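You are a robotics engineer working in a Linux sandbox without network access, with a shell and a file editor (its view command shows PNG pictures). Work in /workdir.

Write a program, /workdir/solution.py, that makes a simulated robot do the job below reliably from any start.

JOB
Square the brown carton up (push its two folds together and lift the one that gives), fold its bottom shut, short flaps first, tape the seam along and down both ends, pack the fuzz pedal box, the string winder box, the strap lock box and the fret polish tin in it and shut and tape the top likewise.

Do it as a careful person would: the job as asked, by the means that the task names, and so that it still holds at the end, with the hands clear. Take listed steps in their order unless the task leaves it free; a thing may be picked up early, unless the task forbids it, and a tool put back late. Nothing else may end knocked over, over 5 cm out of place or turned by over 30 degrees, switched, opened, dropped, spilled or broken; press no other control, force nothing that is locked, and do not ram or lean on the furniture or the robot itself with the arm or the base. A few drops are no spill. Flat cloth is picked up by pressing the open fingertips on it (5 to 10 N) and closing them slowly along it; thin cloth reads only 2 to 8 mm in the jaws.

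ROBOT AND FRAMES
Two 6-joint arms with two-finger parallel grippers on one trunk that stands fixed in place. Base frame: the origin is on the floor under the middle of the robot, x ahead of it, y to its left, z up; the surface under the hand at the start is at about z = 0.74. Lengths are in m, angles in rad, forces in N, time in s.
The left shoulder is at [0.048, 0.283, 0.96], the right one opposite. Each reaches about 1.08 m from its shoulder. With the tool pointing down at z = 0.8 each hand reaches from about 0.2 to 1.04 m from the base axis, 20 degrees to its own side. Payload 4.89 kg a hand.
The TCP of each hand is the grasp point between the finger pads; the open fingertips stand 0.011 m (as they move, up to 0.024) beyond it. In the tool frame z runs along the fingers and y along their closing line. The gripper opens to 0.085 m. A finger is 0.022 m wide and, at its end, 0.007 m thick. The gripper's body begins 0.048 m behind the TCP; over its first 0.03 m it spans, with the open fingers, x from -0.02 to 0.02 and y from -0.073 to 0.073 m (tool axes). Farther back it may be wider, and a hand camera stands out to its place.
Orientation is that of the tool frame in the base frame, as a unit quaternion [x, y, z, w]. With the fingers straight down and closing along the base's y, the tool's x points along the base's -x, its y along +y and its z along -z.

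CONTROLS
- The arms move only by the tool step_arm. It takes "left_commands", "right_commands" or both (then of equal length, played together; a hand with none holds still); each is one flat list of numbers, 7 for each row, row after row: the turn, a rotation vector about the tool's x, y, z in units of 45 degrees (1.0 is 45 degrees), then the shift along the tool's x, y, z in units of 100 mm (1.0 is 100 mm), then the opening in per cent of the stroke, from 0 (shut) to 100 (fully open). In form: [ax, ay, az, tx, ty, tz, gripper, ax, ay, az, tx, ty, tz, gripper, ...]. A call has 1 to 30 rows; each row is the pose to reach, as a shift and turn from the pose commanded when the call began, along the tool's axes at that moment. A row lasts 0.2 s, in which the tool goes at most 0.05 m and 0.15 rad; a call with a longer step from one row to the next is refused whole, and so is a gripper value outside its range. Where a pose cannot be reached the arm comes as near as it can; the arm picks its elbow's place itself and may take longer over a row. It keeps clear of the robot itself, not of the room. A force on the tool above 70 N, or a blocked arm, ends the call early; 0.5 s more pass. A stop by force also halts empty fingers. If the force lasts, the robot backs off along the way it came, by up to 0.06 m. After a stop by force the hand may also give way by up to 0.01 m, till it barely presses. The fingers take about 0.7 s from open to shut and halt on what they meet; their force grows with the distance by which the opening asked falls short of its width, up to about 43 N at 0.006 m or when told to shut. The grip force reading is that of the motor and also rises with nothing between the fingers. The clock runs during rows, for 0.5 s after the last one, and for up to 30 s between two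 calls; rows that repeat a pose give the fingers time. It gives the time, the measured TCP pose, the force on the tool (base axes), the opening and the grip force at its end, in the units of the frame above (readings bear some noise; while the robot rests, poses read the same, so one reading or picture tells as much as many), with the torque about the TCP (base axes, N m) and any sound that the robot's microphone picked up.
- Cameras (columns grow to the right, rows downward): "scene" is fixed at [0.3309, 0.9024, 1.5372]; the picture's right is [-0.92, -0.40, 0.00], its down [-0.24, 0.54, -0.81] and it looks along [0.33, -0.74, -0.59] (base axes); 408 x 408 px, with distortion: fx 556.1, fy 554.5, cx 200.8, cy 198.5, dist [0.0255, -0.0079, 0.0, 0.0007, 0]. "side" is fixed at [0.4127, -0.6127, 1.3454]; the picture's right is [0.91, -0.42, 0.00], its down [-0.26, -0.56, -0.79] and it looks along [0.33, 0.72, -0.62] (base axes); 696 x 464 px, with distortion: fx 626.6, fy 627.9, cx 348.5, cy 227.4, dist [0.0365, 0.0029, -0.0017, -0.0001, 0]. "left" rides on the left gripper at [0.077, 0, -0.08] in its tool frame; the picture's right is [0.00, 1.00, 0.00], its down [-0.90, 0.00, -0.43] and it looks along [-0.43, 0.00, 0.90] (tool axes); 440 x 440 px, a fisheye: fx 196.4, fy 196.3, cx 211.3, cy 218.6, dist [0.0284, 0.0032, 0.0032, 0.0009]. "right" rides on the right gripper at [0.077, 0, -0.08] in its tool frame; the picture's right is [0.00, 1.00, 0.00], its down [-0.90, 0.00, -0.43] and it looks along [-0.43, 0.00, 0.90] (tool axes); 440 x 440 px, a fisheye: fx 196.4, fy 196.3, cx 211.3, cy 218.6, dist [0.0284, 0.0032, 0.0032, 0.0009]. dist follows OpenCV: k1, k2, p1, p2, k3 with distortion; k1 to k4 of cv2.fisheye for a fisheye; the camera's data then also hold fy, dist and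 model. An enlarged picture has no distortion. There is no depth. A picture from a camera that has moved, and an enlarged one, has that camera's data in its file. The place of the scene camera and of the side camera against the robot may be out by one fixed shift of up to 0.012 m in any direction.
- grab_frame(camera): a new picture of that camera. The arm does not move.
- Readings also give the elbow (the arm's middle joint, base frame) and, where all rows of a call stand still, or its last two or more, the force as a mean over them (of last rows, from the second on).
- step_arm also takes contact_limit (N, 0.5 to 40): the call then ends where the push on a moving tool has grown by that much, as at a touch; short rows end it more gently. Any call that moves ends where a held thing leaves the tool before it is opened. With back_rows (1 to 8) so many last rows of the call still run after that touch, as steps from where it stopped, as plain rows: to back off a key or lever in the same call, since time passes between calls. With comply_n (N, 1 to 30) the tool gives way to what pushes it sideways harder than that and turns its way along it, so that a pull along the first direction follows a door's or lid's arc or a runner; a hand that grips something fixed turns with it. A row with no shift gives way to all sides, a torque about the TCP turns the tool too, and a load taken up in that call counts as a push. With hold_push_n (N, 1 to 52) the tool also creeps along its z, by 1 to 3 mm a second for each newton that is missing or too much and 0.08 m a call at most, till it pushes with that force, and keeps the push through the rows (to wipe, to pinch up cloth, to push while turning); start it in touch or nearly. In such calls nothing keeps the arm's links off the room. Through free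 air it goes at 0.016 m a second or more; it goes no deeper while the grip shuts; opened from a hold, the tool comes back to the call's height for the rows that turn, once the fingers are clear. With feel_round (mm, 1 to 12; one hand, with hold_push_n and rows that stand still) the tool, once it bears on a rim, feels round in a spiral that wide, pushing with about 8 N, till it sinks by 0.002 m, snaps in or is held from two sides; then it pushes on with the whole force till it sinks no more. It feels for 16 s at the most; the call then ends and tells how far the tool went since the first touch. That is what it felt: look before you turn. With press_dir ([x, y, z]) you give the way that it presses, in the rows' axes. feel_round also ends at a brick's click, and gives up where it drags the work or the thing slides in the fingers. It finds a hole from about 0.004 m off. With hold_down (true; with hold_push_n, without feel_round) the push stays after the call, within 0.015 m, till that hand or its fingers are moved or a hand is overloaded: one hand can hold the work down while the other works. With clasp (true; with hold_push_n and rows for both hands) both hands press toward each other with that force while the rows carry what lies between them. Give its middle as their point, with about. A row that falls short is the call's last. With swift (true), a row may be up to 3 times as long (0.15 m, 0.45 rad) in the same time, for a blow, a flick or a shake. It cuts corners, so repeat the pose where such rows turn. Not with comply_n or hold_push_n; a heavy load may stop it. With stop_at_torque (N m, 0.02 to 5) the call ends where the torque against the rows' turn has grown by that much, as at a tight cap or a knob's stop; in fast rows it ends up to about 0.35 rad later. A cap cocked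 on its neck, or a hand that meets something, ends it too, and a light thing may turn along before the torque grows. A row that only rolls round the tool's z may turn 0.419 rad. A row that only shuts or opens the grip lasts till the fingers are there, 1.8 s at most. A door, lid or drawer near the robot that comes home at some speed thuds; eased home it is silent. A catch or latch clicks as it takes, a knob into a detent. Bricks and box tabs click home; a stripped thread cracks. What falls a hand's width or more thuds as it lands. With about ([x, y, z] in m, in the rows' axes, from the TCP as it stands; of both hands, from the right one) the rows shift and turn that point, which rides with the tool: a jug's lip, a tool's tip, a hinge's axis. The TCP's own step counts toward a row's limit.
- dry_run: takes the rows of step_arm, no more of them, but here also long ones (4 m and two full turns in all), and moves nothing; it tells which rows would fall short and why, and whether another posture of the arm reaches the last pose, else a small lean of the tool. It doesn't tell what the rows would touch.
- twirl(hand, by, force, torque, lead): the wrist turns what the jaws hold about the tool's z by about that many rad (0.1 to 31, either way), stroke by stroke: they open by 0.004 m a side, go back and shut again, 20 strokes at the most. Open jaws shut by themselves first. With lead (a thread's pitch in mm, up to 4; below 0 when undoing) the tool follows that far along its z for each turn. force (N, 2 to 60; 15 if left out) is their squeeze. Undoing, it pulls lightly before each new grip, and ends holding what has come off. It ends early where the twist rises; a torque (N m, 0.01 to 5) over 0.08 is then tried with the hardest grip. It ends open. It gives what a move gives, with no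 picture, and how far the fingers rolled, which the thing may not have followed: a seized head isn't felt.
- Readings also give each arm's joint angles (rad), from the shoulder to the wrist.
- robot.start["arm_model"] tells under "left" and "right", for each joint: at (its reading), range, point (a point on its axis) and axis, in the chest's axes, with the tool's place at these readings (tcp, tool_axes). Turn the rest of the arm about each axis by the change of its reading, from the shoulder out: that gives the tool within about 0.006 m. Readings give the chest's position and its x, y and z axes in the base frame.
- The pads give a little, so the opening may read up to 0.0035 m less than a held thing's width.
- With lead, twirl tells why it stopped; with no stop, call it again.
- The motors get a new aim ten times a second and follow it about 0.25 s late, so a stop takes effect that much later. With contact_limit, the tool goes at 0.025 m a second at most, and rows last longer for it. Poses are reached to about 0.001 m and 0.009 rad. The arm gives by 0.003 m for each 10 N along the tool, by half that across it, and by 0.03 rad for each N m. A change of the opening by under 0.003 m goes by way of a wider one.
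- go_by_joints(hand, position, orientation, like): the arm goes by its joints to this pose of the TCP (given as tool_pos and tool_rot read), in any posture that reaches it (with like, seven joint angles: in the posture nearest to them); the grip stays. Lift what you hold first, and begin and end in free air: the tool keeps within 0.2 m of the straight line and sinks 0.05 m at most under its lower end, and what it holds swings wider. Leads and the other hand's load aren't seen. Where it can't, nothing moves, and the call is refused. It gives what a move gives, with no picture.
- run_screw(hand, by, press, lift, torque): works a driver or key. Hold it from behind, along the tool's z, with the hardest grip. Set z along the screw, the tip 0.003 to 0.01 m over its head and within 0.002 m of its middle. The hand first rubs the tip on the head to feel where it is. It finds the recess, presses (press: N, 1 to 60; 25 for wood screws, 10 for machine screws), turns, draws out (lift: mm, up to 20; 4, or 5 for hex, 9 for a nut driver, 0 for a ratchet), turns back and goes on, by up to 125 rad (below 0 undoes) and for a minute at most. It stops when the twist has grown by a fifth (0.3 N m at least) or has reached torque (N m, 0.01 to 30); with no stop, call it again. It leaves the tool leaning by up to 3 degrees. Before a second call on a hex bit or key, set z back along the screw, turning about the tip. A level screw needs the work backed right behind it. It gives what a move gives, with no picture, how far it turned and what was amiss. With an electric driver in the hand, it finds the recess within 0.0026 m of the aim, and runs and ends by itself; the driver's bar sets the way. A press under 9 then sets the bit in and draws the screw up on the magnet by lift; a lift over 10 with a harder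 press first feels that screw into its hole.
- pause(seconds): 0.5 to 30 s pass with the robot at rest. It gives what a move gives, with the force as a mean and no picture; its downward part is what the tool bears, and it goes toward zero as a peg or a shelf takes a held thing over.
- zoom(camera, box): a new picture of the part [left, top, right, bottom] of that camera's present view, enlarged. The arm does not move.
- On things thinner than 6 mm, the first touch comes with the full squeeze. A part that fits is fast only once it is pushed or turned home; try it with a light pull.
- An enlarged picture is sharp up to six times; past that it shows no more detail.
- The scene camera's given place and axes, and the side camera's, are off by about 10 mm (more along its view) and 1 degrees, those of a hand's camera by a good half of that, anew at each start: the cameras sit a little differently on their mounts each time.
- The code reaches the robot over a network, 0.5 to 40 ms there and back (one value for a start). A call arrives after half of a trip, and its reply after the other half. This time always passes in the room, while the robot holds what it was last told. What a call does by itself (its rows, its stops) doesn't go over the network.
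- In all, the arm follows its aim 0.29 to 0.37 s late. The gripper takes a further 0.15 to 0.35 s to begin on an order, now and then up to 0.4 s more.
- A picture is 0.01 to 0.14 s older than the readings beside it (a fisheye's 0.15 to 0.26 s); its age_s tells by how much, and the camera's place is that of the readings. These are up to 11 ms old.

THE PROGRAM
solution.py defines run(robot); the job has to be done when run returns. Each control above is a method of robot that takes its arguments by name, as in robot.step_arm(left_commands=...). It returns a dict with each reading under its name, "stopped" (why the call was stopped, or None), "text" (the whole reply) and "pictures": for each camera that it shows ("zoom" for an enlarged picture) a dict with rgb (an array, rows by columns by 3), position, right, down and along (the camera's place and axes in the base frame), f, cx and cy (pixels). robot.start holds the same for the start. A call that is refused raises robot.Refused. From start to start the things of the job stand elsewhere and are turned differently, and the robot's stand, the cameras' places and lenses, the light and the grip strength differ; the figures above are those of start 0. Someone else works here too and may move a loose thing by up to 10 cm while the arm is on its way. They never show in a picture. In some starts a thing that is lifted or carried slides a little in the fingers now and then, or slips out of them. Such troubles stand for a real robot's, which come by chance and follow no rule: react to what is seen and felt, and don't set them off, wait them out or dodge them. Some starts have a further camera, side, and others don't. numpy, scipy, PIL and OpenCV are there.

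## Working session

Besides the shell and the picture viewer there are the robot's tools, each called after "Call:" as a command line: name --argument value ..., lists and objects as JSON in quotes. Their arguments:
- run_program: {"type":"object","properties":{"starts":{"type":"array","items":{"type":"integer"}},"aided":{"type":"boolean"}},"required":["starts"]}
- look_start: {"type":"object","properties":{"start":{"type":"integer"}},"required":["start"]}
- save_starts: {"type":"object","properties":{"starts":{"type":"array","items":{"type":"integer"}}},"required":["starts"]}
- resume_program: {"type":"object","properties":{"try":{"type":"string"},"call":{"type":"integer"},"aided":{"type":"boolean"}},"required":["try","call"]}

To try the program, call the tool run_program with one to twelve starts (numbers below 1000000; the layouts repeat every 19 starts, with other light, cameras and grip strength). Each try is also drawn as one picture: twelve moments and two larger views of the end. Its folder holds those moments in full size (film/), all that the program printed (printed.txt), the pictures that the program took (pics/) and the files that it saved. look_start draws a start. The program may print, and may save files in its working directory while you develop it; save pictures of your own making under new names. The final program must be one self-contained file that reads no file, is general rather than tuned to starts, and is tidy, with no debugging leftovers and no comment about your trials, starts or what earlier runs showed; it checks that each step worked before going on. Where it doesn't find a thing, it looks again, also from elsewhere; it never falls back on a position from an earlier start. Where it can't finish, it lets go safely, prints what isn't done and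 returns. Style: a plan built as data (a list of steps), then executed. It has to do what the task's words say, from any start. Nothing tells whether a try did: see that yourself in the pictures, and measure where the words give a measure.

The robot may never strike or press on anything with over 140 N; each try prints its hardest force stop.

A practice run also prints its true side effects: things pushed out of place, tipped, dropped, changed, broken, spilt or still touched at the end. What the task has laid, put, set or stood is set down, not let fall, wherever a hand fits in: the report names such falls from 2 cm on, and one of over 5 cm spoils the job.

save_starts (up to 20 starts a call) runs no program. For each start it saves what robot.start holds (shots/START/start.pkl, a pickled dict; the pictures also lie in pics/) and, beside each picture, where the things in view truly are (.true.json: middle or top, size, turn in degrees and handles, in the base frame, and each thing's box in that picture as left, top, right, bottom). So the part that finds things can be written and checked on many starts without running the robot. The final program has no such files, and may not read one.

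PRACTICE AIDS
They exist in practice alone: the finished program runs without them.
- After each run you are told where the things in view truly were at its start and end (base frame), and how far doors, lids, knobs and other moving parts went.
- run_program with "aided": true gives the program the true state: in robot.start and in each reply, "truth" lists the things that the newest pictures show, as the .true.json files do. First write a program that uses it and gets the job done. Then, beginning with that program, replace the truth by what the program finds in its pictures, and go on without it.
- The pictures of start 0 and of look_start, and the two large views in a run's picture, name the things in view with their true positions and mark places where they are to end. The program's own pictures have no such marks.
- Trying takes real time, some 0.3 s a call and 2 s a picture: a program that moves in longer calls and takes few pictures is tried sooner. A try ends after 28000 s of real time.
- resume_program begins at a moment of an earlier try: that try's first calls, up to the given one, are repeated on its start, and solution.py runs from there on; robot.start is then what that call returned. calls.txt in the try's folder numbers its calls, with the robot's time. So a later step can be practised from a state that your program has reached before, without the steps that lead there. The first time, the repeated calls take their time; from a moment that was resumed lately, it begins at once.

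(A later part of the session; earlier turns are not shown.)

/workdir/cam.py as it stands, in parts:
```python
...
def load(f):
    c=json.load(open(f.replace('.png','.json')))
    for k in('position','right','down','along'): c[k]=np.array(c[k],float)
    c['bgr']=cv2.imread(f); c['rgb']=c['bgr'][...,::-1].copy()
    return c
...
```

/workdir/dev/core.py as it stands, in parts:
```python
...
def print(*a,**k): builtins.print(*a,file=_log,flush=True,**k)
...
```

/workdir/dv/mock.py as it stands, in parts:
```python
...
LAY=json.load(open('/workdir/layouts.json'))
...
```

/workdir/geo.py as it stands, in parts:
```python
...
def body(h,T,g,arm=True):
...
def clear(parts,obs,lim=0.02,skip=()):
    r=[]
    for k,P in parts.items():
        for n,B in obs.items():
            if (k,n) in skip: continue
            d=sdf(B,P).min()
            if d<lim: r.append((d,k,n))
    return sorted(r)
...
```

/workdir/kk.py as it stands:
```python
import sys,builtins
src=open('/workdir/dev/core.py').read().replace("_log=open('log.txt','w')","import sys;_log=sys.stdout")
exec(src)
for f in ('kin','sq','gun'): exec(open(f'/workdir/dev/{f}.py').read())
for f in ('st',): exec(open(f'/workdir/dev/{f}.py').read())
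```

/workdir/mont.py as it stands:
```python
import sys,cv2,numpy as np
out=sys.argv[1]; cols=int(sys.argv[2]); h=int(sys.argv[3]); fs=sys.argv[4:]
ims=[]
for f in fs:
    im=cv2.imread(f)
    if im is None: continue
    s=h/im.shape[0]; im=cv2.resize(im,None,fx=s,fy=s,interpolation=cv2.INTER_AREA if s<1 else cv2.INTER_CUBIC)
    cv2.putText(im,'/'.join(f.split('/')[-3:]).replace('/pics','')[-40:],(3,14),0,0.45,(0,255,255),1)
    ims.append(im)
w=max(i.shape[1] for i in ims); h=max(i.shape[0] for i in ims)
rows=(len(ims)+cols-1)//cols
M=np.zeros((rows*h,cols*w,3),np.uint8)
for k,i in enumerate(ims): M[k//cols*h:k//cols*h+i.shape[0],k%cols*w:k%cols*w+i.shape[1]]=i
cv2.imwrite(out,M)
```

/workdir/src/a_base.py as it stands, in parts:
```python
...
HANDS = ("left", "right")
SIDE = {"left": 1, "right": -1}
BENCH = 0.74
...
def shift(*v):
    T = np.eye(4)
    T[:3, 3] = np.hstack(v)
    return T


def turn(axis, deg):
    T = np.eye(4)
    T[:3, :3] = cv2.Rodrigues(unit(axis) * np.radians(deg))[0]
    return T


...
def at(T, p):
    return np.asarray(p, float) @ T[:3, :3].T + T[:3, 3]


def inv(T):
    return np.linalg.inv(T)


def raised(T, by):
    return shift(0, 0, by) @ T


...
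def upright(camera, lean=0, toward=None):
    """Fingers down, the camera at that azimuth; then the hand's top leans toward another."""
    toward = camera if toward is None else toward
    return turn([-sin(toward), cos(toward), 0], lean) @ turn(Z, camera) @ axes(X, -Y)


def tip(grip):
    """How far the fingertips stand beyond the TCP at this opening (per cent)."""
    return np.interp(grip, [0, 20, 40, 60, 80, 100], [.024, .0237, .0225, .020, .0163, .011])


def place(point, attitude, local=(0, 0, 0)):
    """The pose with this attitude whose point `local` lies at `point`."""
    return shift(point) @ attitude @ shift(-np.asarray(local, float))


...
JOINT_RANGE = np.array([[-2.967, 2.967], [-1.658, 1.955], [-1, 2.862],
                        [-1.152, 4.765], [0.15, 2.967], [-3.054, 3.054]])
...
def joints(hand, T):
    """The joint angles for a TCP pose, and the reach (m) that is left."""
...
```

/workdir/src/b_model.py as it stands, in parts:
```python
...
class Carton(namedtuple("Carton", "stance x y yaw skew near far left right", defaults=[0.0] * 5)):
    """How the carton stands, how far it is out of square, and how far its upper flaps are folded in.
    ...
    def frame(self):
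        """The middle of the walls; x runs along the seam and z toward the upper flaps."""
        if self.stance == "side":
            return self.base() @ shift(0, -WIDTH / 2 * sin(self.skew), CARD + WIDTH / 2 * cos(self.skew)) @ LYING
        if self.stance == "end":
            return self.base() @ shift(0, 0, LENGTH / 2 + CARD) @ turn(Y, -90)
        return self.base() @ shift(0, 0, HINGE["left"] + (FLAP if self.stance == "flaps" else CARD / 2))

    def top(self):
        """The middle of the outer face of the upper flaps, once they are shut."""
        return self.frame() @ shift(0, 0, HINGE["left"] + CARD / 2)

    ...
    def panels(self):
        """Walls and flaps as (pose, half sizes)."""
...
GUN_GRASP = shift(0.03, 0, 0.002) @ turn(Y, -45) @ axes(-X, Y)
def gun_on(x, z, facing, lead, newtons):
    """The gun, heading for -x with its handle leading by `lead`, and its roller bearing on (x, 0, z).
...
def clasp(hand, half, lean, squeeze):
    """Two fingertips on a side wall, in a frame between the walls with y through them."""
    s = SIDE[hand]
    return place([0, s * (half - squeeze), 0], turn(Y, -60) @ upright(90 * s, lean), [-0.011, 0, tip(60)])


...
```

```bash
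cd /workdir; for s in 14 4 7; do echo "--- $s"; sed -n '/== 3/,/== 6/p' runs/046_start$s/log.txt | cut -c1-170 | grep -v "^ *File\|^ *~\|^ *\^" | head -48; done
```

```text
--- 14
== 3 push the folds together and lift the one that gives (94 s)
[31] part_l:87 l(782,6,784) F(0.2,0.1,0.0) g34 r(771,-380,787) F(0.0,-0.2,-0.2) g26
[32] part_l:88 l(780,6,764) F(-0.2,0.4,1.7) g34 r(769,-381,769) F(0.1,0.1,-0.2) g26
[33] part_l:90 l(781,-2,764) F(0.1,6.4,0.7) g34 r(770,-352,836) F(-0.1,-6.1,1.5) g26
[34] part_l:90 l(781,-2,764) F(0.5,6.8,0.9) g34 r(770,-352,836) F(-0.6,-5.5,1.0) g26
[35] part_l:95 l(781,6,764) F(-1.3,-0.3,-0.5) g34 r(769,-381,801) F(0.0,0.3,-0.5) g26
[36] inspec:41 l(751,-22,940) F(0.0,-0.0,0.2) g34 r(750,-344,941) F(-0.0,0.0,0.1) g26
   GUESS side 777,-116 y-1.7 s74.0 f(-0,0,0,0) 
   TRUE  side 777,-116 y-1.7 s76.1 f(-0,0,0,0) rms0.6 tilt0 low{'r': 0.0, 'n': -0.0, 'f': 0.0}
== 4 square the carton up (129 s)
[39] raise_:103 l(780,12,786) F(0.2,-0.1,0.0) g34 r(769,-376,815) F(0.0,-0.2,-0.2) g26
[40] raise_:104 l(782,13,766) F(0.7,-0.2,0.7) g34 r(769,-376,794) F(0.3,-0.1,0.1) g26
[41] raise_:106 l(781,-23,766) F(0.5,5.6,3.4) g34 r(772,-251,902) F(-0.3,-2.0,5.4) g26
[42] raise_:106 l(781,-23,766) F(-0.1,5.4,3.5) g34 r(772,-251,902) F(-0.2,-2.3,5.8) g26
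[43] raise_:109 l(672,194,1040) F(-0.2,0.3,0.4) g34
[44] overbe:114 r(775,-148,858) F(0.0,-0.0,0.1) g26
[45] overbe:114 r(775,-148,858) F(-0.1,0.1,-0.0) g26
[142.3, 37.7, 37.7]
[46] overbe:117 r(772,-290,905) F(-0.4,0.5,-0.1) g26
[47] inspec:41 l(752,27,1039) F(0.1,-0.1,-0.0) g34 r(752,-295,1040) F(0.1,0.1,0.3) g26
[48] inspec:41 l(752,27,1039) F(-0.1,-0.1,-0.1) g34 r(752,-295,1040) F(0.1,-0.3,0.2) g26
   GUESS side 776,-131 y-1.7 s2.0 f(-0,0,0,0) 
   TRUE  side 777,-97 y-2.2 s52.1 f(-0,0,0,0) rms0.4 tilt0 low{'r': 0.0, 'n': -0.0, 'f': 0.0}
== 5 stand it bottom up (177 s)
[51] quarte:135 l(776,11,860) F(-0.2,-0.4,-0.4) g51 r(762,-315,860) F(-0.2,-0.3,1.6) g50
[52] quarte:135 l(776,11,860) F(0.2,-0.1,0.1) g51 r(762,-315,860) F(-0.1,-0.2,0.2) g50
[53] quarte:136 l(775,-7,820) F(0.1,0.3,4.1) g51 r(763,-296,816) F(-0.8,-0.2,1.6) g50
    >> the left forearm leant on something, up to 55 N
    >> hardest press of base, trunk or arm so far: 47 N
    >> stopped in row 8 (left hand): the arm was blocked (forearm on something outside); the commanded pose is now the measured one
arter_turn(LENGTH / 2 + CARD, [0, 0, 0.02], (x, self.lane, 0))
    arms.travel(**wide)
    self.must(**ways, grips=grips, speed=0.2, rate=0.7, rest=2)
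    raise Trouble("a move was cut short: %s" % (self.reply["stopped"] or "out of reach"))
<run_path>.Trouble: a move was cut short: stopped in row 8 (left hand): the arm was blocked (forearm on something outside); the commanded pose is now the measured one

--- 4
== 3 push the folds together and lift the one that gives (92 s)
[31] part_l:87 l(624,8,784) F(0.3,0.2,-0.1) g34 r(623,-379,789) F(0.4,0.0,-0.1) g26
[32] part_l:88 l(621,7,764) F(0.1,0.1,0.1) g34 r(620,-379,770) F(0.2,0.4,0.1) g26
[33] part_l:90 l(620,-1,764) F(0.4,9.8,0.3) g34 r(622,-351,835) F(0.6,-9.9,2.7) g26
[34] part_l:90 l(620,-1,764) F(-0.2,9.5,1.1) g34 r(622,-351,835) F(-0.2,-8.8,2.3) g26
[35] part_l:95 l(619,7,765) F(0.0,0.6,0.3) g34 r(620,-381,800) F(1.3,0.5,-0.6) g26
[36] inspec:41 l(596,-20,939) F(0.0,-0.1,0.1) g34 r(597,-343,939) F(0.1,0.2,0.1) g26
   GUESS side 622,-114 y-0.1 s74.0 f(-0,0,0,0) 
   TRUE  side 621,-115 y0.1 s75.6 f(-0,0,0,0) rms0.5 tilt0 low{'r': 0.0, 'f': 0.0, 'n': -0.0}
== 4 square the carton up (129 s)
[39] raise_:103 l(620,14,786) F(0.0,-0.1,-0.1) g34 r(622,-374,817) F(0.1,-0.2,-0.1) g26
[40] raise_:104 l(621,14,766) F(-0.4,0.1,2.2) g34 r(621,-374,797) F(-0.5,-1.2,-0.8) g26
[41] raise_:106 l(622,-21,766) F(0.5,8.6,5.4) g34 r(621,-249,904) F(0.0,-2.5,8.7) g26
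[42] raise_:109 l(517,196,1039) F(-0.3,0.6,0.1) g34
[43] overbe:114 r(620,-147,860) F(0.1,0.1,0.0) g26
[44] overbe:114 r(620,-147,860) F(0.1,0.1,-0.0) g26
[141.2, 38.8, 38.8]
[45] overbe:117 r(621,-286,906) F(-0.3,0.2,0.3) g26
[46] inspec:41 l(597,29,1039) F(0.1,0.0,-0.1) g34 r(595,-293,1041) F(-0.0,0.1,0.2) g26
[47] inspec:41 l(597,29,1039) F(-0.1,-0.0,-0.2) g34 r(595,-293,1041) F(0.0,-0.1,0.1) g26
   GUESS side 621,-130 y0.1 s2.0 f(-0,0,0,0) 
   TRUE  side 620,-81 y0.3 s51.1 f(-0,0,0,0) rms0.5 tilt0 low{'r': 0.0, 'f': 0.0, 'n': -0.0}
== 5 stand it bottom up (172 s)
[50] quarte:135 l(614,28,861) F(-1.0,-0.4,0.1) g51 r(614,-298,861) F(0.6,0.2,0.7) g51
[51] quarte:135 l(614,28,861) F(0.1,0.1,0.0) g51 r(614,-298,861) F(-0.1,-0.1,-0.2) g51
[52] quarte:136 l(615,11,815) F(0.1,0.2,0.1) g51 r(613,-279,812) F(0.1,0.1,0.2) g51
    >> the left forearm leant on something, up to 69 N
    >> hardest press of base, trunk or arm so far: 69 N
[53] quarte:137 l(615,10,826) F(-0.2,0.3,-0.3) g51 r(614,-278,812) F(-0.2,-0.3,0.0) g51
    >> the left forearm leant on something, up to 75 N
    >> hardest press of base, trunk or arm so far: 72 N
    >> stopped in row 2 (left hand): the arm was blocked (forearm on something outside); the commanded pose is now the measured one
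585, in stand_up
    self.quarter_turn(LENGTH / 2 + CARD, [0, 0, 0.02], (x, self.lane, 0))
    arms.must(**{h: grip @ clasp(h, half, lean[h], 0.005) for h in HANDS}, speed=0.03, rest=3)
    raise Trouble("a move was cut short: %s" % (self.reply["stopped"] or "out of reach"))
<run_path>.Trouble: a move was cut short: stopped in row 2 (left hand): the arm was blocked (forearm on something outside); the commanded pose is now the measured one

--- 7
== 3 push the folds together and lift the one that gives (94 s)
[31] part_l:87 l(624,59,784) F(0.2,-0.4,0.0) g34 r(621,-329,789) F(0.4,-0.1,-0.1) g26
[32] part_l:88 l(624,59,764) F(-0.5,0.0,0.8) g34 r(620,-328,769) F(0.1,0.1,-0.1) g26
[33] part_l:90 l(624,51,765) F(0.7,9.2,-1.0) g34 r(621,-299,835) F(-0.6,-8.8,1.8) g26
[34] part_l:90 l(624,51,765) F(0.1,8.8,0.5) g34 r(621,-299,835) F(-0.2,-7.6,2.0) g26
[35] part_l:95 l(624,58,764) F(-0.9,1.1,0.9) g34 r(620,-329,800) F(0.1,0.3,-0.8) g26
[36] inspec:41 l(597,31,940) F(-0.2,-0.1,0.3) g34 r(597,-292,939) F(-0.0,0.1,0.0) g26
   GUESS side 623,-63 y-0.5 s74.0 f(-0,0,0,0) 
   TRUE  side 623,-63 y-0.3 s75.6 f(-0,0,0,0) rms0.5 tilt0 low{'r': 0.0, 'f': 0.0, 'n': -0.0}
== 4 square the carton up (128 s)
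[39] raise_:103 l(623,66,785) F(0.3,0.4,-0.2) g34 r(621,-322,817) F(0.2,-0.0,0.1) g26
[40] raise_:104 l(623,66,766) F(-1.2,-0.4,2.3) g34 r(622,-322,796) F(0.3,-0.5,-0.4) g26
[41] raise_:106 l(623,31,766) F(0.4,9.8,5.8) g35 r(623,-198,903) F(-0.8,-2.8,10.2) g26
[42] raise_:109 l(519,245,1042) F(-0.5,0.5,0.1) g34
[43] overbe:114 r(623,-96,860) F(0.1,-0.3,1.4) g26
[44] overbe:114 r(623,-96,860) F(-0.1,-0.4,1.0) g26
[133.9, 46.1, 133.9]
[45] overbe:117 r(623,-237,906) F(0.6,-0.5,-0.6) g26
[46] inspec:41 l(600,80,1040) F(0.2,-0.1,-0.0) g34 r(598,-243,1040) F(-0.1,0.0,0.0) g26
[47] inspec:41 l(600,80,1040) F(-0.4,-0.1,0.0) g34 r(598,-243,1040) F(0.0,-0.3,-0.0) g26
   GUESS side 623,-78 y-0.3 s2.0 f(-0,0,0,0) 
   TRUE  side 624,-77 y-0.3 s1.0 f(-0,0,0,0) rms0.6 tilt0 low{'r': 0.0, 'f': 0.0, 'n': -0.0}
== 5 stand it bottom up (174 s)
[50] quarte:135 l(619,86,887) F(-0.4,-0.7,0.0) g51 r(615,-242,888) F(-0.1,0.4,0.3) g51
[51] quarte:135 l(619,86,887) F(0.1,-0.1,-0.2) g51 r(615,-242,888) F(0.0,-0.1,-0.1) g51
[52] quarte:136 l(619,64,837) F(-0.1,-0.2,-0.2) g51 r(616,-221,837) F(0.2,0.0,-0.1) g51
[53] quarte:137 l(620,47,837) F(-0.1,14.2,-0.3) g52 r(617,-203,838) F(0.0,-13.9,-0.1) g51
[54] quarte:138 l(684,59,891) F(-0.4,14.2,-0.6) g52 r(685,-191,894) F(-0.4,-13.4,-1.4) g52
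[55] quarte:138 l(689,61,879) F(-0.2,13.9,-0.4) g52 r(690,-190,881) F(0.0,-14.2,-0.3) g51
[56] quarte:140 l(689,61,866) F(-0.3,13.8,2.9) g52 r(691,-190,869) F(0.4,-13.7,2.6) g52
[57] quarte:141 l(688,101,905) F(0.5,0.1,-0.1) g50 r(690,-230,907) F(-0.2,-0.3,0.3) g51
[58] inspec:41 l(642,96,1134) F(0.1,-0.0,0.1) g50 r(642,-227,1134) F(0.1,-0.2,0.1) g51
   GUESS flaps 665,-65 y-90.0 s0.0 f(0,0,0,0) 
   TRUE  flaps 666,-65 y-89.7 s0.3 f(0,-0,0,0) rms0.4 tilt90 low{'f': -0.0, 'n': 0.0, 'r': 0.3}
== 6 turn the carton for taping (210 s)
```

```bash
cd /workdir; cat geo.py; python3 mont.py v/a.png 4 330 $(ls runs/046_start7/pics/*zoom.png | awk 'NR>=1' | python3 -c "
import sys,glob,pickle,json
fs=[l.strip() for l in sys.stdin]
out=[]
for s in (7,15):
    import numpy as np,cv2
    for f in sorted(glob.glob(f'runs/046_start{s}/look_*.pkl')):
        d=pickle.load(open(f,'rb'))
        if d['kind']=='peek':
            o=f'v/peek{s}_{f[-7:-4]}.png'; cv2.imwrite(o,d['views'][0]['rgb'][...,::-1]); out.append(o)
print(' '.join(out))")
```

```text
from kk import *
def boxpts(lo,hi,st=0.006):
    ax=[np.linspace(a,b,max(2,int(np.ceil((b-a)/st))+1)) for a,b in zip(lo,hi)]
    P=np.stack(np.meshgrid(*ax,indexing='ij'),-1).reshape(-1,3)
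    return P[((np.abs(P-lo)<1e-9)|(np.abs(P-hi)<1e-9)).any(1)]
def segpts(a,b,hx,r,st=0.006):
    out=[]
    for s in np.linspace(0,1,max(2,int(np.hypot(a[0]-b[0],a[1]-b[1])/st)+1)):
        y,z=a[0]*(1-s)+b[0]*s,a[1]*(1-s)+b[1]*s
        for x in np.linspace(-hx,hx,5):
            for t in np.arange(6)*np.pi/3: out.append([x,y+r*np.cos(t),z+r*np.sin(t)])
    return np.array(out)
def cyl(a,b,r,st=0.012):
    a=np.array(a,float);b=np.array(b,float);u=unit(b-a);v=unit(np.cross(u,[.3,.5,.81]));w=np.cross(u,v)
    t=np.linspace(0,2*np.pi,max(8,int(2*np.pi*r/st)),endpoint=False)
    ring=np.outer(np.cos(t),v)+np.outer(np.sin(t),w)
    return np.vstack([a+(b-a)*s+ring*r for s in np.linspace(0,1,int(np.linalg.norm(b-a)/st)+2)]+[e+ring*r*k for e in(a,b) for k in(.3,.65)])
from functools import lru_cache
@lru_cache(None)
def hand(g):
    h=g*0.000425; t=tip(g); parts={}
    pad=np.vstack([boxpts(np.array([-.011,h,t-.0375]),np.array([.011,h+.007,t]),.004),boxpts(np.array([-.011,h+.007,t-.0375]),np.array([.011,h+.0115,t-.007]),.005)])
    k=(h+.021+.003*g/100,t-.05); o=(np.interp(g,[0,50,100],[.054,.06,.061]),np.interp(g,[0,50,100],[-.061,-.072,-.084]))
    f2=segpts((h+.008,t-.042),k,.0135,.006); f3=segpts(k,o,.0135,.006); f5=segpts(o,(.035,-.085),.0135,.006)
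    f4=segpts((h+.008,t-.055),(.013,-.083),.018,.006)
    m=lambda P:np.vstack([P,P*[1,-1,1]])
    parts['pad']=m(pad); parts['link']=m(np.vstack([f2,f3,f4,f5,segpts((.015,-.056),(.034,-.085),.018,.008)]))
    parts['body']=cyl([0,0,-.101],[0,0,-.19],.037,.009)
    parts['plug']=boxpts(np.array([-.053,-.017,-.117]),np.array([-.031,.017,-.082]),.008)
    c=boxpts(np.array([-.0125,-.0125,-.0125]),np.array([.0125,.0125,.0125]),.008)@rot(Y,-25.4).T+[.079,0,-.097]
    parts['cam']=np.vstack([c,cyl([.036,0,-.119],[.07,0,-.103],.004,.006)])
    return parts
def body(h,T,g,arm=True):
    parts={k:at(T,v) for k,v in hand(int(round(g))).items()}
    if arm:
        q,_,p=ik(h,T); zt=T[:3,2]; n=unit(p['w1']-p['w2']); e=unit(p['w3']-p['w2'])
        parts['w3']=cyl(p['w3']-zt*.058,p['w3']+zt*.06,.04,.02)
        parts['w2']=cyl(p['w2']-e*.058,p['w2']+e*.06,.04,.02)
        parts['w1']=cyl(p['w1']+n*.058,p['w2'],.04,.02)
        parts['fore']=cyl(p['elbow'],p['w1'],.045,.03)
    return parts
def box(T,lo,hi):
    lo=np.array(lo,float);hi=np.array(hi,float); return (T@shift((lo+hi)/2),np.abs(hi-lo)/2)
def sdf(B,P):
    d=np.abs(at(inv(B[0]),P))-B[1]
    return np.linalg.norm(np.maximum(d,0),axis=1)+np.minimum(d.max(1),0)
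def tube(C,th,bot=(0,0,0,0),top=(0,0,0,0)):
    """lying frame: x along the tube, front wall on z=0; flaps front,right,back,left"""
    u=np.array([0,-np.cos(rad(th)),np.sin(rad(th))])*.137
    A=np.array([0,.0985,.0015]);B=np.array([0,-.0985,.0015]); out={}
    for n,a,b,fb,ft in zip(('front','right','back','left'),(A,B,B+u,A+u),(B,B+u,A+u,A),bot,top):
        y=unit(a-b); F=C@pose((a+b)/2,np.column_stack([X,y,np.cross(X,y)])); L=np.linalg.norm(a-b)/2
        out[n]=box(F,[-.0505,-L,-.0015],[.0505,L,.0015])
        out[n+'B']=box(F@about([-.0505,0,0],Y,fb),[-.1205,-L+.003,-.0015],[-.0505,L-.003,.0015])
        out[n+'T']=box(F@about([.0505,0,0],Y,-ft),[.1205,-L+.003,-.0015],[.0505,L-.003,.0015])
    return out
def room(dx=0,dy=0):
    R=shift(dx,dy,0)
    return dict(bench=box(R,[.6,-1.2,.70],[1.15,.295,.74]),green=box(R,[.24,.295,.7],[1.15,1,.76]),
      card=box(R@about([.905,0,.74],Y,30),[.905,-.31,.74],[.93,.12,1.06]))
def clear(parts,obs,lim=0.02,skip=()):
    r=[]
    for k,P in parts.items():
        for n,B in obs.items():
            if (k,n) in skip: continue
            d=sdf(B,P).min()
            if d<lim: r.append((d,k,n))
    return sorted(r)
def show(r,n=4): return ' '.join(f'{k}/{o}:{d*1000:.0f}' for d,k,o in r[:n])
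def between(A,B,lim=.05):
    from scipy.spatial import cKDTree
    r=[]
    for k,P in A.items():
        t=cKDTree(P)
        for n,Q in B.items():
            d=t.query(Q)[0].min()
            if d<lim: r.append((d,k,n))
    return sorted(r)
def path(Ts,n=6):
    return [blend(a,b,s) for a,b in zip(Ts,Ts[1:]) for s in np.linspace(0,1,n,endpoint=False)]+[Ts[-1]]
def stand(S,zr,near=0,far=0,left=0,right=0,low=None):
    """standing carton, zr = height of the long flaps' hinges"""
    out={}
    for n,d,w,L,a,dz in(('near',-X,.102,.072,near,-.004),('far',X,.102,.072,far,-.004),('lft',Y,.072,.102,left,0),('rgt',-Y,.072,.102,right,0)):
        F=S@pose(d*w+Z*(zr+dz),np.column_stack([d,np.cross(Z,d),Z]))
        out[n+'W']=box(F,[-.002,-L,-(zr+dz)],[.002,L,0])
        out[n]=box(F@about([0,0,0],Y,-a),[-.002,-L+.004,0],[.002,L-.004,.072])
    return out
@lru_cache(None)
def gunpts():
    return dict(handle=boxpts(np.array([-.06,-.011,-.016]),np.array([.075,.011,.016]),.008),roll=cyl([.134,.0245,-.025],[.134,.0245,.029],.055,.008),
      roller=cyl([.235,-.0335,-.027],[.235,-.0335,.027],.012,.006),plate=np.array([[x,y,-.029] for x in np.linspace(.075,.23,14) for y in np.linspace(np.interp(x,[.075,.23],[-.02,-.04]),np.interp(x,[.075,.15,.23],[.04,.045,-.028]),5)]))
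def gunbody(G): return {k:at(G,v) for k,v in gunpts().items()}
OFF=[(0,0),(.1,-.05),(0,-.15),(0,-.05),(-.05,-.05),(.05,-.1),(-.05,0),(0,-.1),(-.05,-.15),(0,-.2),(.1,-.1),(.05,-.2),(.05,0)]
def worst(h,f,offs=OFF):
    """f(room shift)->list of poses; the worst reach, joint margin (joint), sin q5"""
    M=np.array([margin(h,T) for o in offs for T in f(shift(*o,0))]); i=M[:,1].argmin()
    return f'{M[:,0].min():+.3f} j{int(M[i,2])}:{M[i,1]:+.2f} s{M[:,3].min():.2f}'
```

View /workdir/v/a.png

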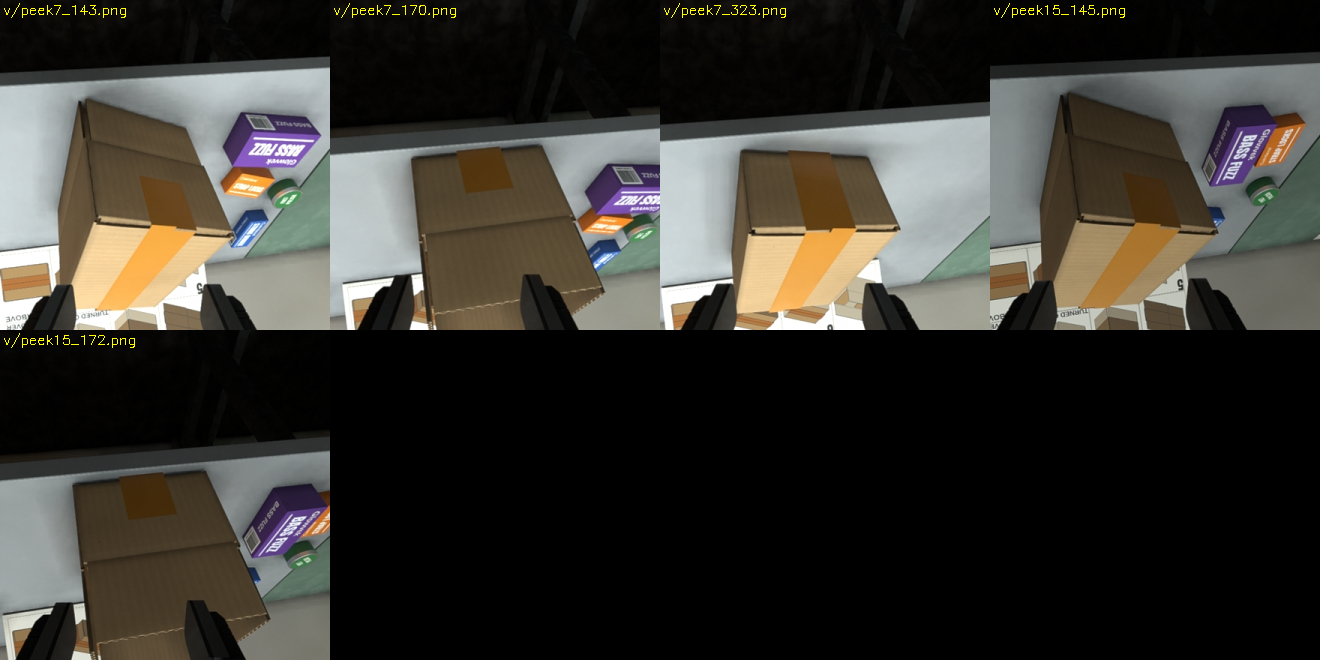

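```bash
cd /workdir; cat kk.py | head -60; cat > dv/x1.py <<'E'
exec(open('/workdir/dv/mock.py').read().split("if __name__")[0])
for name,c,h in (('4 fail',Carton('side',.620,-.081,.3,51.1),'left'),('14 fail',Carton('side',.777,-.097,-2.2,52.1),'left'),('7 ok',Carton('side',.624,-.077,-.3,1),'left')):
    grip=shift(c.frame()[:3,3])@turn(Z,c.yaw)@shift(0,0,.02)
    T=grip@clasp(h,.1035,45,-.018); q,_,p=geo.ik(h,T); B=geo.body(h,T,60)
    print(name,T[:3,3],{k:np.round(v,3) for k,v in p.items()},{k:round(v[:,2].min(),3) for k,v in B.items()})
for z in (.820,.826):
    T[2,3]=z; print(z,geo.ik('left',T)[2]['w1'])
E
python3 dv/x1.py; grep -n "tape:28[0-9]\|tape:29\|roll:242" runs/046_start15/log.txt | tail -22 | cut -c1-120;  grep -n "tape:28[0-9]\|tape:29" runs/046_start7/log.txt | tail -8 | cut -c1-120
```

```text
import sys,builtins
src=open('/workdir/dev/core.py').read().replace("_log=open('log.txt','w')","import sys;_log=sys.stdout")
exec(src)
for f in ('kin','sq','gun'): exec(open(f'/workdir/dev/{f}.py').read())
for f in ('st',): exec(open(f'/workdir/dev/{f}.py').read())
4 fail [0.614 0.008 0.811] {'shoulder': array([0.026, 0.286, 0.96 ]), 'elbow_in': array([0.37 , 0.198, 1.193]), 'elbow': array([0.402, 0.325, 1.193]), 'w1': array([0.456, 0.312, 0.805]), 'w2': array([0.425, 0.189, 0.805]), 'w3': array([0.465, 0.178, 0.896])} {'pad': np.float64(0.77), 'link': np.float64(0.769), 'body': np.float64(0.812), 'plug': np.float64(0.836), 'cam': np.float64(0.798), 'w3': np.float64(0.838), 'w2': np.float64(0.736), 'w1': np.float64(0.766), 'fore': np.float64(0.799)}
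14 fail [ 0.775 -0.009  0.81 ] {'shoulder': array([0.033, 0.285, 0.96 ]), 'elbow_in': array([0.406, 0.21 , 1.15 ]), 'elbow': array([0.431, 0.338, 1.15 ]), 'w1': array([0.615, 0.301, 0.806]), 'w2': array([0.59 , 0.177, 0.806]), 'w3': array([0.633, 0.168, 0.895])} {'pad': np.float64(0.769), 'link': np.float64(0.768), 'body': np.float64(0.811), 'plug': np.float64(0.835), 'cam': np.float64(0.797), 'w3': np.float64(0.837), 'w2': np.float64(0.736), 'w1': np.float64(0.767), 'fore': np.float64(0.785)}
7 ok [0.619 0.065 0.837] {'shoulder': array([0.044, 0.283, 0.96 ]), 'elbow_in': array([0.376, 0.244, 1.222]), 'elbow': array([0.391, 0.374, 1.222]), 'w1': array([0.441, 0.369, 0.833]), 'w2': array([0.426, 0.242, 0.833]), 'w3': array([0.472, 0.237, 0.922])} {'pad': np.float64(0.796), 'link': np.float64(0.795), 'body': np.float64(0.838), 'plug': np.float64(0.862), 'cam': np.float64(0.824), 'w3': np.float64(0.864), 'w2': np.float64(0.764), 'w1': np.float64(0.794), 'fore': np.float64(0.828)}
0.82 [0.441 0.369 0.817]
0.826 [0.441 0.369 0.823]
153:[129] tape:283 l(706,-143,938) F(-2.5,1.0,20.7) g0
154:[130] roll:242 r(636,-192,1133) F(0.7,0.1,4.4) g22
157:[131] roll:242 r(541,-160,1123) F(1.2,-0.2,4.4) g22
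160:[132] tape:286 r(433,-123,1046) F(-0.6,0.2,-4.5) g22
161:[133] roll:242 r(441,-126,1049) F(-3.7,1.6,-4.0) g23
164:[134] roll:242 r(444,-127,1002) F(-4.9,1.5,-3.6) g23
167:[135] tape:293 r(464,-134,1021) F(-2.7,0.9,-4.3) g23
168:[136] tape:293 r(475,-137,1029) F(-2.5,1.4,-4.2) g23
170:[137] tape:296 r(469,-135,1167) F(0.2,0.0,-3.9) g22
171:[138] tape:297 l(707,-123,974) F(-0.2,-0.1,0.0) g0 r(470,-135,1167) F(0.2,0.1,-4.0) g22
172:[139] tape:299 l(663,-46,1134) F(0.1,0.1,0.2) g0
376:[295] roll:242 r(770,-238,1000) F(4.8,-0.6,-4.2) g22
379:[296] roll:242 r(764,-237,1037) F(4.2,-0.7,-4.4) g22
384:[298] roll:242 r(734,-231,1061) F(0.7,0.2,3.5) g22
386:[299] roll:242 r(742,-232,1063) F(2.1,-0.1,2.9) g22
389:[300] roll:242 r(711,-226,1061) F(0.7,0.1,3.3) g22
397:[304] tape:280 l(689,-150,881) F(0.2,-0.1,-0.2) g0
398:[305] tape:282 l(689,-150,870) F(0.0,-0.2,0.3) g0
399:[306] tape:283 l(689,-150,868) F(-3.1,1.0,21.0) g0
400:[307] roll:242 r(625,-208,1064) F(0.2,-0.3,4.1) g22
403:[308] roll:242 r(525,-186,1053) F(0.3,-0.1,5.1) g22
406:[309] tape:286 r(430,-166,996) F(0.9,0.3,-4.0) g22
398:[306] tape:283 l(688,-2,868) F(-4.3,2.1,21.1) g0
405:[309] tape:286 r(414,-17,976) F(0.5,0.0,-4.6) g22
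412:[312] tape:293 r(439,-22,951) F(-2.8,0.7,-4.3) g22
413:[313] tape:293 r(451,-24,960) F(-2.6,0.6,-4.2) g22
414:[314] tape:293 r(459,-26,966) F(-5.4,0.8,-3.6) g22
416:[315] tape:296 r(443,-23,1097) F(0.1,0.4,-4.1) g22
417:[316] tape:297 l(688,18,907) F(0.2,-0.2,-0.2) g0 r(445,-23,1097) F(-0.2,-0.2,-4.2) g22
418:[317] tape:299 l(652,94,1064) F(0.0,0.0,0.1) g0
```

```bash
cd /workdir; cat > dv/x1.py <<'E'
exec(open('/workdir/dv/mock.py').read().split("if __name__")[0])
def turnposes(c,half,offset,after,hand,lean,a0):
    start=c.frame()
    corners = np.vstack([at(inv(start) @ P, hs * list(product((-1, 1), repeat=3))) for P, hs in c.panels()])
    grip = shift(start[:3, 3]) @ turn(Z, c.yaw) @ shift(offset); out=[grip]
    for s in np.linspace(0, 1, 7):
        T = turn(Z, (after[2] - c.yaw) * s) @ turn(grip[:3, 1], 90 * s) @ shift(-start[:3, 3]) @ start
        x, y = start[:2, 3] * (1 - s) + np.array(after[:2]) * s
        out.append(shift(x, y, BENCH + 0.012 - at(T, corners)[:, 2].min()) @ T @ inv(start) @ grip)
    out.append(raised(out[-1],-.014)); s=SIDE[hand]
    cl=lambda sq:place([0, s * (half - sq), 0], turn(Y, a0) @ upright(90 * s, lean), [-0.011, 0, tip(60)])
    return [grip@cl(-.018)]+[T@cl(.005) for T in out]+[raised(out[-1],.04)@cl(-.04)]
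offs=sorted({tuple(l['off']) for l in LAY})
for hand in HANDS:
  for lean in (25,30,35,40,45):
    for a0 in (-60,-52,-45):
        row=f'{hand} {lean} {a0}: '
        for name in ('stand','end','bottom'):
            w=[];r=[];j=[];cl=[]
            for dx,dy in offs:
                edge=.6+dx; lane=-.065+dy
                c,half,off,after={'stand':(Carton('side',edge+.07,lane-.012,0,2),.1035,[0,0,.02],(edge+.105,lane,0)),'end':(Carton('flaps',edge+.125,lane,-13,0,90,90,90,90),.0735,[0,0,0],(edge+.11,lane,0)),'bottom':(Carton('end',edge+.11,lane,0,0,90,90,90,90),.0735,[-.02,0,0],(edge+.11,lane,0))}[name]
                P=turnposes(c,half,off,after,hand,lean,a0)
                for T in P:
                    q,reach=joints(hand,T); r.append(reach); j.append(np.minimum(q-JOINT_RANGE[:,0],JOINT_RANGE[:,1]-q).min()); w.append(geo.ik(hand,T)[2]['w1'][2])
            B=geo.body(hand,P[1],60,False); d=geo.clear({k:v for k,v in B.items() if k!='pad'},dict(enumerate(c.panels())),1)[0]
            row+=f'| w1 {min(w):.3f} r {min(r):+.3f} j {min(j):+.2f} {d[1]} {d[0]*1000:.0f} '
        print(row)
E
python3 dv/x1.py
```

```text
left 25 -60: | w1 0.861 r -0.050 j +0.54 plug 2 | w1 0.889 r -0.044 j +0.52 plug 1 | w1 0.871 r -0.040 j +0.48 link 8 
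left 25 -52: | w1 0.894 r -0.080 j +0.53 plug 8 | w1 0.923 r -0.074 j +0.51 plug 3 | w1 0.904 r -0.070 j +0.47 link 8 
left 25 -45: | w1 0.921 r -0.106 j +0.52 link 9 | w1 0.951 r -0.100 j +0.50 link 8 | w1 0.931 r -0.097 j +0.46 link 8 
left 30 -60: | w1 0.854 r -0.035 j +0.53 link 11 | w1 0.883 r -0.028 j +0.50 plug 10 | w1 0.864 r -0.024 j +0.47 link 11 
left 30 -52: | w1 0.885 r -0.064 j +0.52 link 12 | w1 0.915 r -0.058 j +0.50 plug 10 | w1 0.895 r -0.054 j +0.46 link 11 
left 30 -45: | w1 0.911 r -0.090 j +0.51 link 12 | w1 0.942 r -0.083 j +0.49 link 11 | w1 0.921 r -0.080 j +0.45 link 11 
left 35 -60: | w1 0.846 r -0.019 j +0.51 link 14 | w1 0.876 r -0.012 j +0.49 link 14 | w1 0.856 r -0.009 j +0.45 link 14 
left 35 -52: | w1 0.876 r -0.048 j +0.51 link 14 | w1 0.906 r -0.041 j +0.48 link 14 | w1 0.886 r -0.037 j +0.45 link 14 
left 35 -45: | w1 0.900 r -0.073 j +0.50 link 15 | w1 0.932 r -0.065 j +0.48 link 14 | w1 0.910 r -0.062 j +0.44 link 14 
left 40 -60: | w1 0.838 r -0.004 j +0.51 link 17 | w1 0.868 r +0.003 j +0.59 link 17 | w1 0.848 r +0.007 j +0.58 link 17 
left 40 -52: | w1 0.865 r -0.031 j +0.49 link 17 | w1 0.897 r -0.023 j +0.47 link 17 | w1 0.875 r -0.020 j +0.43 link 17 
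left 40 -45: | w1 0.888 r -0.055 j +0.49 link 17 | w1 0.921 r -0.047 j +0.46 link 17 | w1 0.898 r -0.044 j +0.43 link 17 
left 45 -60: | w1 0.829 r +0.012 j +0.52 link 19 | w1 0.860 r +0.019 j +0.50 link 19 | w1 0.839 r +0.022 j +0.52 link 19 
left 45 -52: | w1 0.854 r -0.014 j +0.48 link 20 | w1 0.887 r -0.006 j +0.46 link 19 | w1 0.864 r -0.003 j +0.43 link 19 
left 45 -45: | w1 0.875 r -0.036 j +0.45 link 20 | w1 0.909 r -0.028 j +0.43 link 19 | w1 0.885 r -0.026 j +0.41 link 19 
right 25 -60: | w1 0.864 r +0.005 j +0.41 plug -1 | w1 0.889 r +0.023 j +0.48 plug 1 | w1 0.872 r +0.030 j +0.47 link 8 
right 25 -52: | w1 0.898 r -0.027 j +0.41 plug 4 | w1 0.922 r -0.009 j +0.49 plug 3 | w1 0.907 r -0.004 j +0.48 link 8 
right 25 -45: | w1 0.928 r -0.054 j +0.44 link 6 | w1 0.950 r -0.036 j +0.51 link 8 | w1 0.936 r -0.031 j +0.49 link 8 
right 30 -60: | w1 0.859 r +0.011 j +0.43 plug 7 | w1 0.882 r +0.031 j +0.49 plug 10 | w1 0.867 r +0.037 j +0.49 link 11 
right 30 -52: | w1 0.893 r -0.020 j +0.43 link 9 | w1 0.914 r -0.001 j +0.49 plug 10 | w1 0.900 r +0.005 j +0.49 link 11 
right 30 -45: | w1 0.921 r -0.046 j +0.46 link 9 | w1 0.941 r -0.027 j +0.51 link 11 | w1 0.929 r -0.022 j +0.48 link 11 
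right 35 -60: | w1 0.853 r +0.017 j +0.35 link 12 | w1 0.875 r +0.038 j +0.51 link 14 | w1 0.861 r +0.044 j +0.41 link 14 
right 35 -52: | w1 0.886 r -0.013 j +0.43 link 12 | w1 0.905 r +0.007 j +0.50 link 14 | w1 0.893 r +0.013 j +0.48 link 14 
right 35 -45: | w1 0.914 r -0.038 j +0.48 link 12 | w1 0.931 r -0.018 j +0.51 link 14 | w1 0.921 r -0.013 j +0.47 link 14 
right 40 -60: | w1 0.847 r +0.023 j +0.28 link 14 | w1 0.868 r +0.045 j +0.53 link 17 | w1 0.855 r +0.050 j +0.33 link 17 
right 40 -52: | w1 0.879 r -0.005 j +0.36 link 14 | w1 0.896 r +0.016 j +0.52 link 17 | w1 0.885 r +0.021 j +0.39 link 17 
right 40 -45: | w1 0.906 r -0.029 j +0.43 link 14 | w1 0.920 r -0.008 j +0.51 link 17 | w1 0.912 r -0.004 j +0.45 link 17 
right 45 -60: | w1 0.841 r +0.030 j +0.22 link 17 | w1 0.860 r +0.052 j +0.42 link 19 | w1 0.848 r +0.057 j +0.25 link 19 
right 45 -52: | w1 0.872 r +0.003 j +0.30 link 17 | w1 0.886 r +0.025 j +0.45 link 19 | w1 0.877 r +0.029 j +0.32 link 19 
right 45 -45: | w1 0.898 r -0.019 j +0.37 link 17 | w1 0.908 r +0.002 j +0.48 link 19 | w1 0.902 r +0.006 j +0.38 link 19 
```

```bash
cd /workdir; grep -h "TRUE" runs/046_start15/log.txt | sed -n '8p;$p'; grep -h TRUE runs/046_start7/log.txt | tail -1; cat > dv/x1.py <<'E'
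exec(open('/workdir/dv/mock.py').read().split("if __name__")[0])
wall=.1035
def st(c,*a): return c.top()@gun_on(*a)@GUN_GRASP
for name,c in (('15 top',Carton('bottom',.678,-.216,-12)),('15 bot',Carton('flaps',.678,-.20,-17)),('7 top',Carton('bottom',.677,-.068,-12))):
    print(name)
    for a in ((-.092,0,90,26,8),(-wall-.003,0,135,38,2),(-wall-.003,-.002,180,48,0),(-wall-.002,-.009,180,56,0),(-wall,-.056,180,56,6),(-wall-.035,-.056,180,45,0),(-wall-.05,.06,180,30,0)):
        T=st(c,*a); q,_,p=geo.ik('right',T); print('  ',T[:3,3],q,'w1',p['w1'],'w3',p['w3'])
E
python3 dv/x1.py
```

```text
   TRUE  flaps 687,-207 y-18.5 s2.4 f(88,89,53,44) rms0.4 tilt90 low{'l': 2.0, 'r': -0.7, 'n': -0.0}
   TRUE  bottom 678,-216 y-11.7 s-2.2 f(89,88,53,44) rms0.5 tilt90 low{'l': 90.0, 'n': 89.7, 'r': 90.0}
   TRUE  bottom 677,-68 y-11.9 s-2.3 f(89,88,53,44) rms0.5 tilt90 low{'l': 90.0, 'n': 89.7, 'r': 90.0}
15 top
   [ 0.525 -0.186  1.051] [-0.147 -0.163  2.341  2.685  0.814  1.648] w1 [ 0.311 -0.45   1.156] w3 [ 0.416 -0.337  1.205]
   [ 0.468 -0.173  1.035] [-0.125 -0.252  2.576  3.049  0.839  1.66 ] w1 [ 0.239 -0.436  1.103] w3 [ 0.33  -0.319  1.17 ]
   [ 0.435 -0.166  1.005] [-0.102 -0.126  2.752  3.528  0.868  1.665] w1 [ 0.2   -0.427  1.041] w3 [ 0.275 -0.307  1.119]
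   [ 0.415 -0.162  0.978] [-0.08   0.19   2.851  4.08   0.895  1.664] w1 [ 0.18  -0.423  0.987] w3 [ 0.24  -0.3    1.074]
   [ 0.421 -0.163  0.934] [-0.084  0.539  2.842  4.418  0.891  1.661] w1 [ 0.185 -0.424  0.944] w3 [ 0.247 -0.301  1.03 ]
   [ 0.412 -0.161  0.957] [-0.092  0.072  2.837  3.768  0.872  1.679] w1 [ 0.181 -0.424  1.002] w3 [ 0.258 -0.304  1.078]
   [ 0.444 -0.168  1.099] [-0.124 -0.482  2.433  2.544  0.831  1.671] w1 [ 0.227 -0.434  1.191] w3 [ 0.325 -0.318  1.247]
15 bot
   [ 0.529 -0.156  1.12 ] [-0.035 -0.225  2.219  2.643  0.924  1.866] w1 [ 0.323 -0.422  1.213] w3 [ 0.407 -0.298  1.274]
   [ 0.473 -0.139  1.104] [ 0.052 -0.317  2.426  2.972  1.029  1.891] w1 [ 0.264 -0.402  1.163] w3 [ 0.322 -0.272  1.239]
   [ 0.44  -0.129  1.074] [ 0.138 -0.261  2.583  3.345  1.138  1.887] w1 [ 0.234 -0.389  1.103] w3 [ 0.268 -0.256  1.188]
   [ 0.42  -0.123  1.047] [ 0.211 -0.107  2.681  3.712  1.231  1.863] w1 [ 0.22  -0.378  1.052] w3 [ 0.235 -0.246  1.143]
   [ 0.427 -0.125  1.004] [0.196 0.117 2.715 3.969 1.218 1.857] w1 [ 0.224 -0.38   1.009] w3 [ 0.241 -0.247  1.099]
   [ 0.418 -0.122  1.026] [ 0.172 -0.164  2.67   3.499  1.154  1.928] w1 [ 0.22  -0.385  1.064] w3 [ 0.252 -0.251  1.147]
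   [ 0.449 -0.132  1.168] [ 0.059 -0.458  2.27   2.568  1.     1.937] w1 [ 0.252 -0.402  1.248] w3 [ 0.317 -0.271  1.316]
7 top
   [ 0.524 -0.038  1.051] [0.254 0.059 2.196 3.007 1.054 2.051] w1 [ 0.376 -0.331  1.136] w3 [ 0.415 -0.189  1.205]
   [ 0.467 -0.025  1.035] [0.373 0.055 2.368 3.356 1.212 2.052] w1 [ 0.319 -0.311  1.089] w3 [ 0.329 -0.171  1.17 ]
   [ 0.434 -0.018  1.005] [0.476 0.183 2.471 3.719 1.354 2.019] w1 [ 0.289 -0.294  1.032] w3 [ 0.274 -0.159  1.119]
   [ 0.414 -0.014  0.978] [0.553 0.352 2.513 4.027 1.464 1.97 ] w1 [ 0.272 -0.281  0.982] w3 [ 0.239 -0.152  1.074]
   [ 0.42  -0.015  0.934] [0.538 0.524 2.506 4.192 1.45  1.964] w1 [ 0.277 -0.283  0.938] w3 [ 0.246 -0.153  1.03 ]
   [ 0.411 -0.013  0.957] [0.512 0.308 2.519 3.863 1.369 2.068] w1 [ 0.275 -0.291  0.992] w3 [ 0.257 -0.156  1.078]
   [ 0.443 -0.02   1.099] [ 0.382 -0.144  2.275  2.974  1.17   2.122] w1 [ 0.309 -0.312  1.172] w3 [ 0.324 -0.17   1.247]
```

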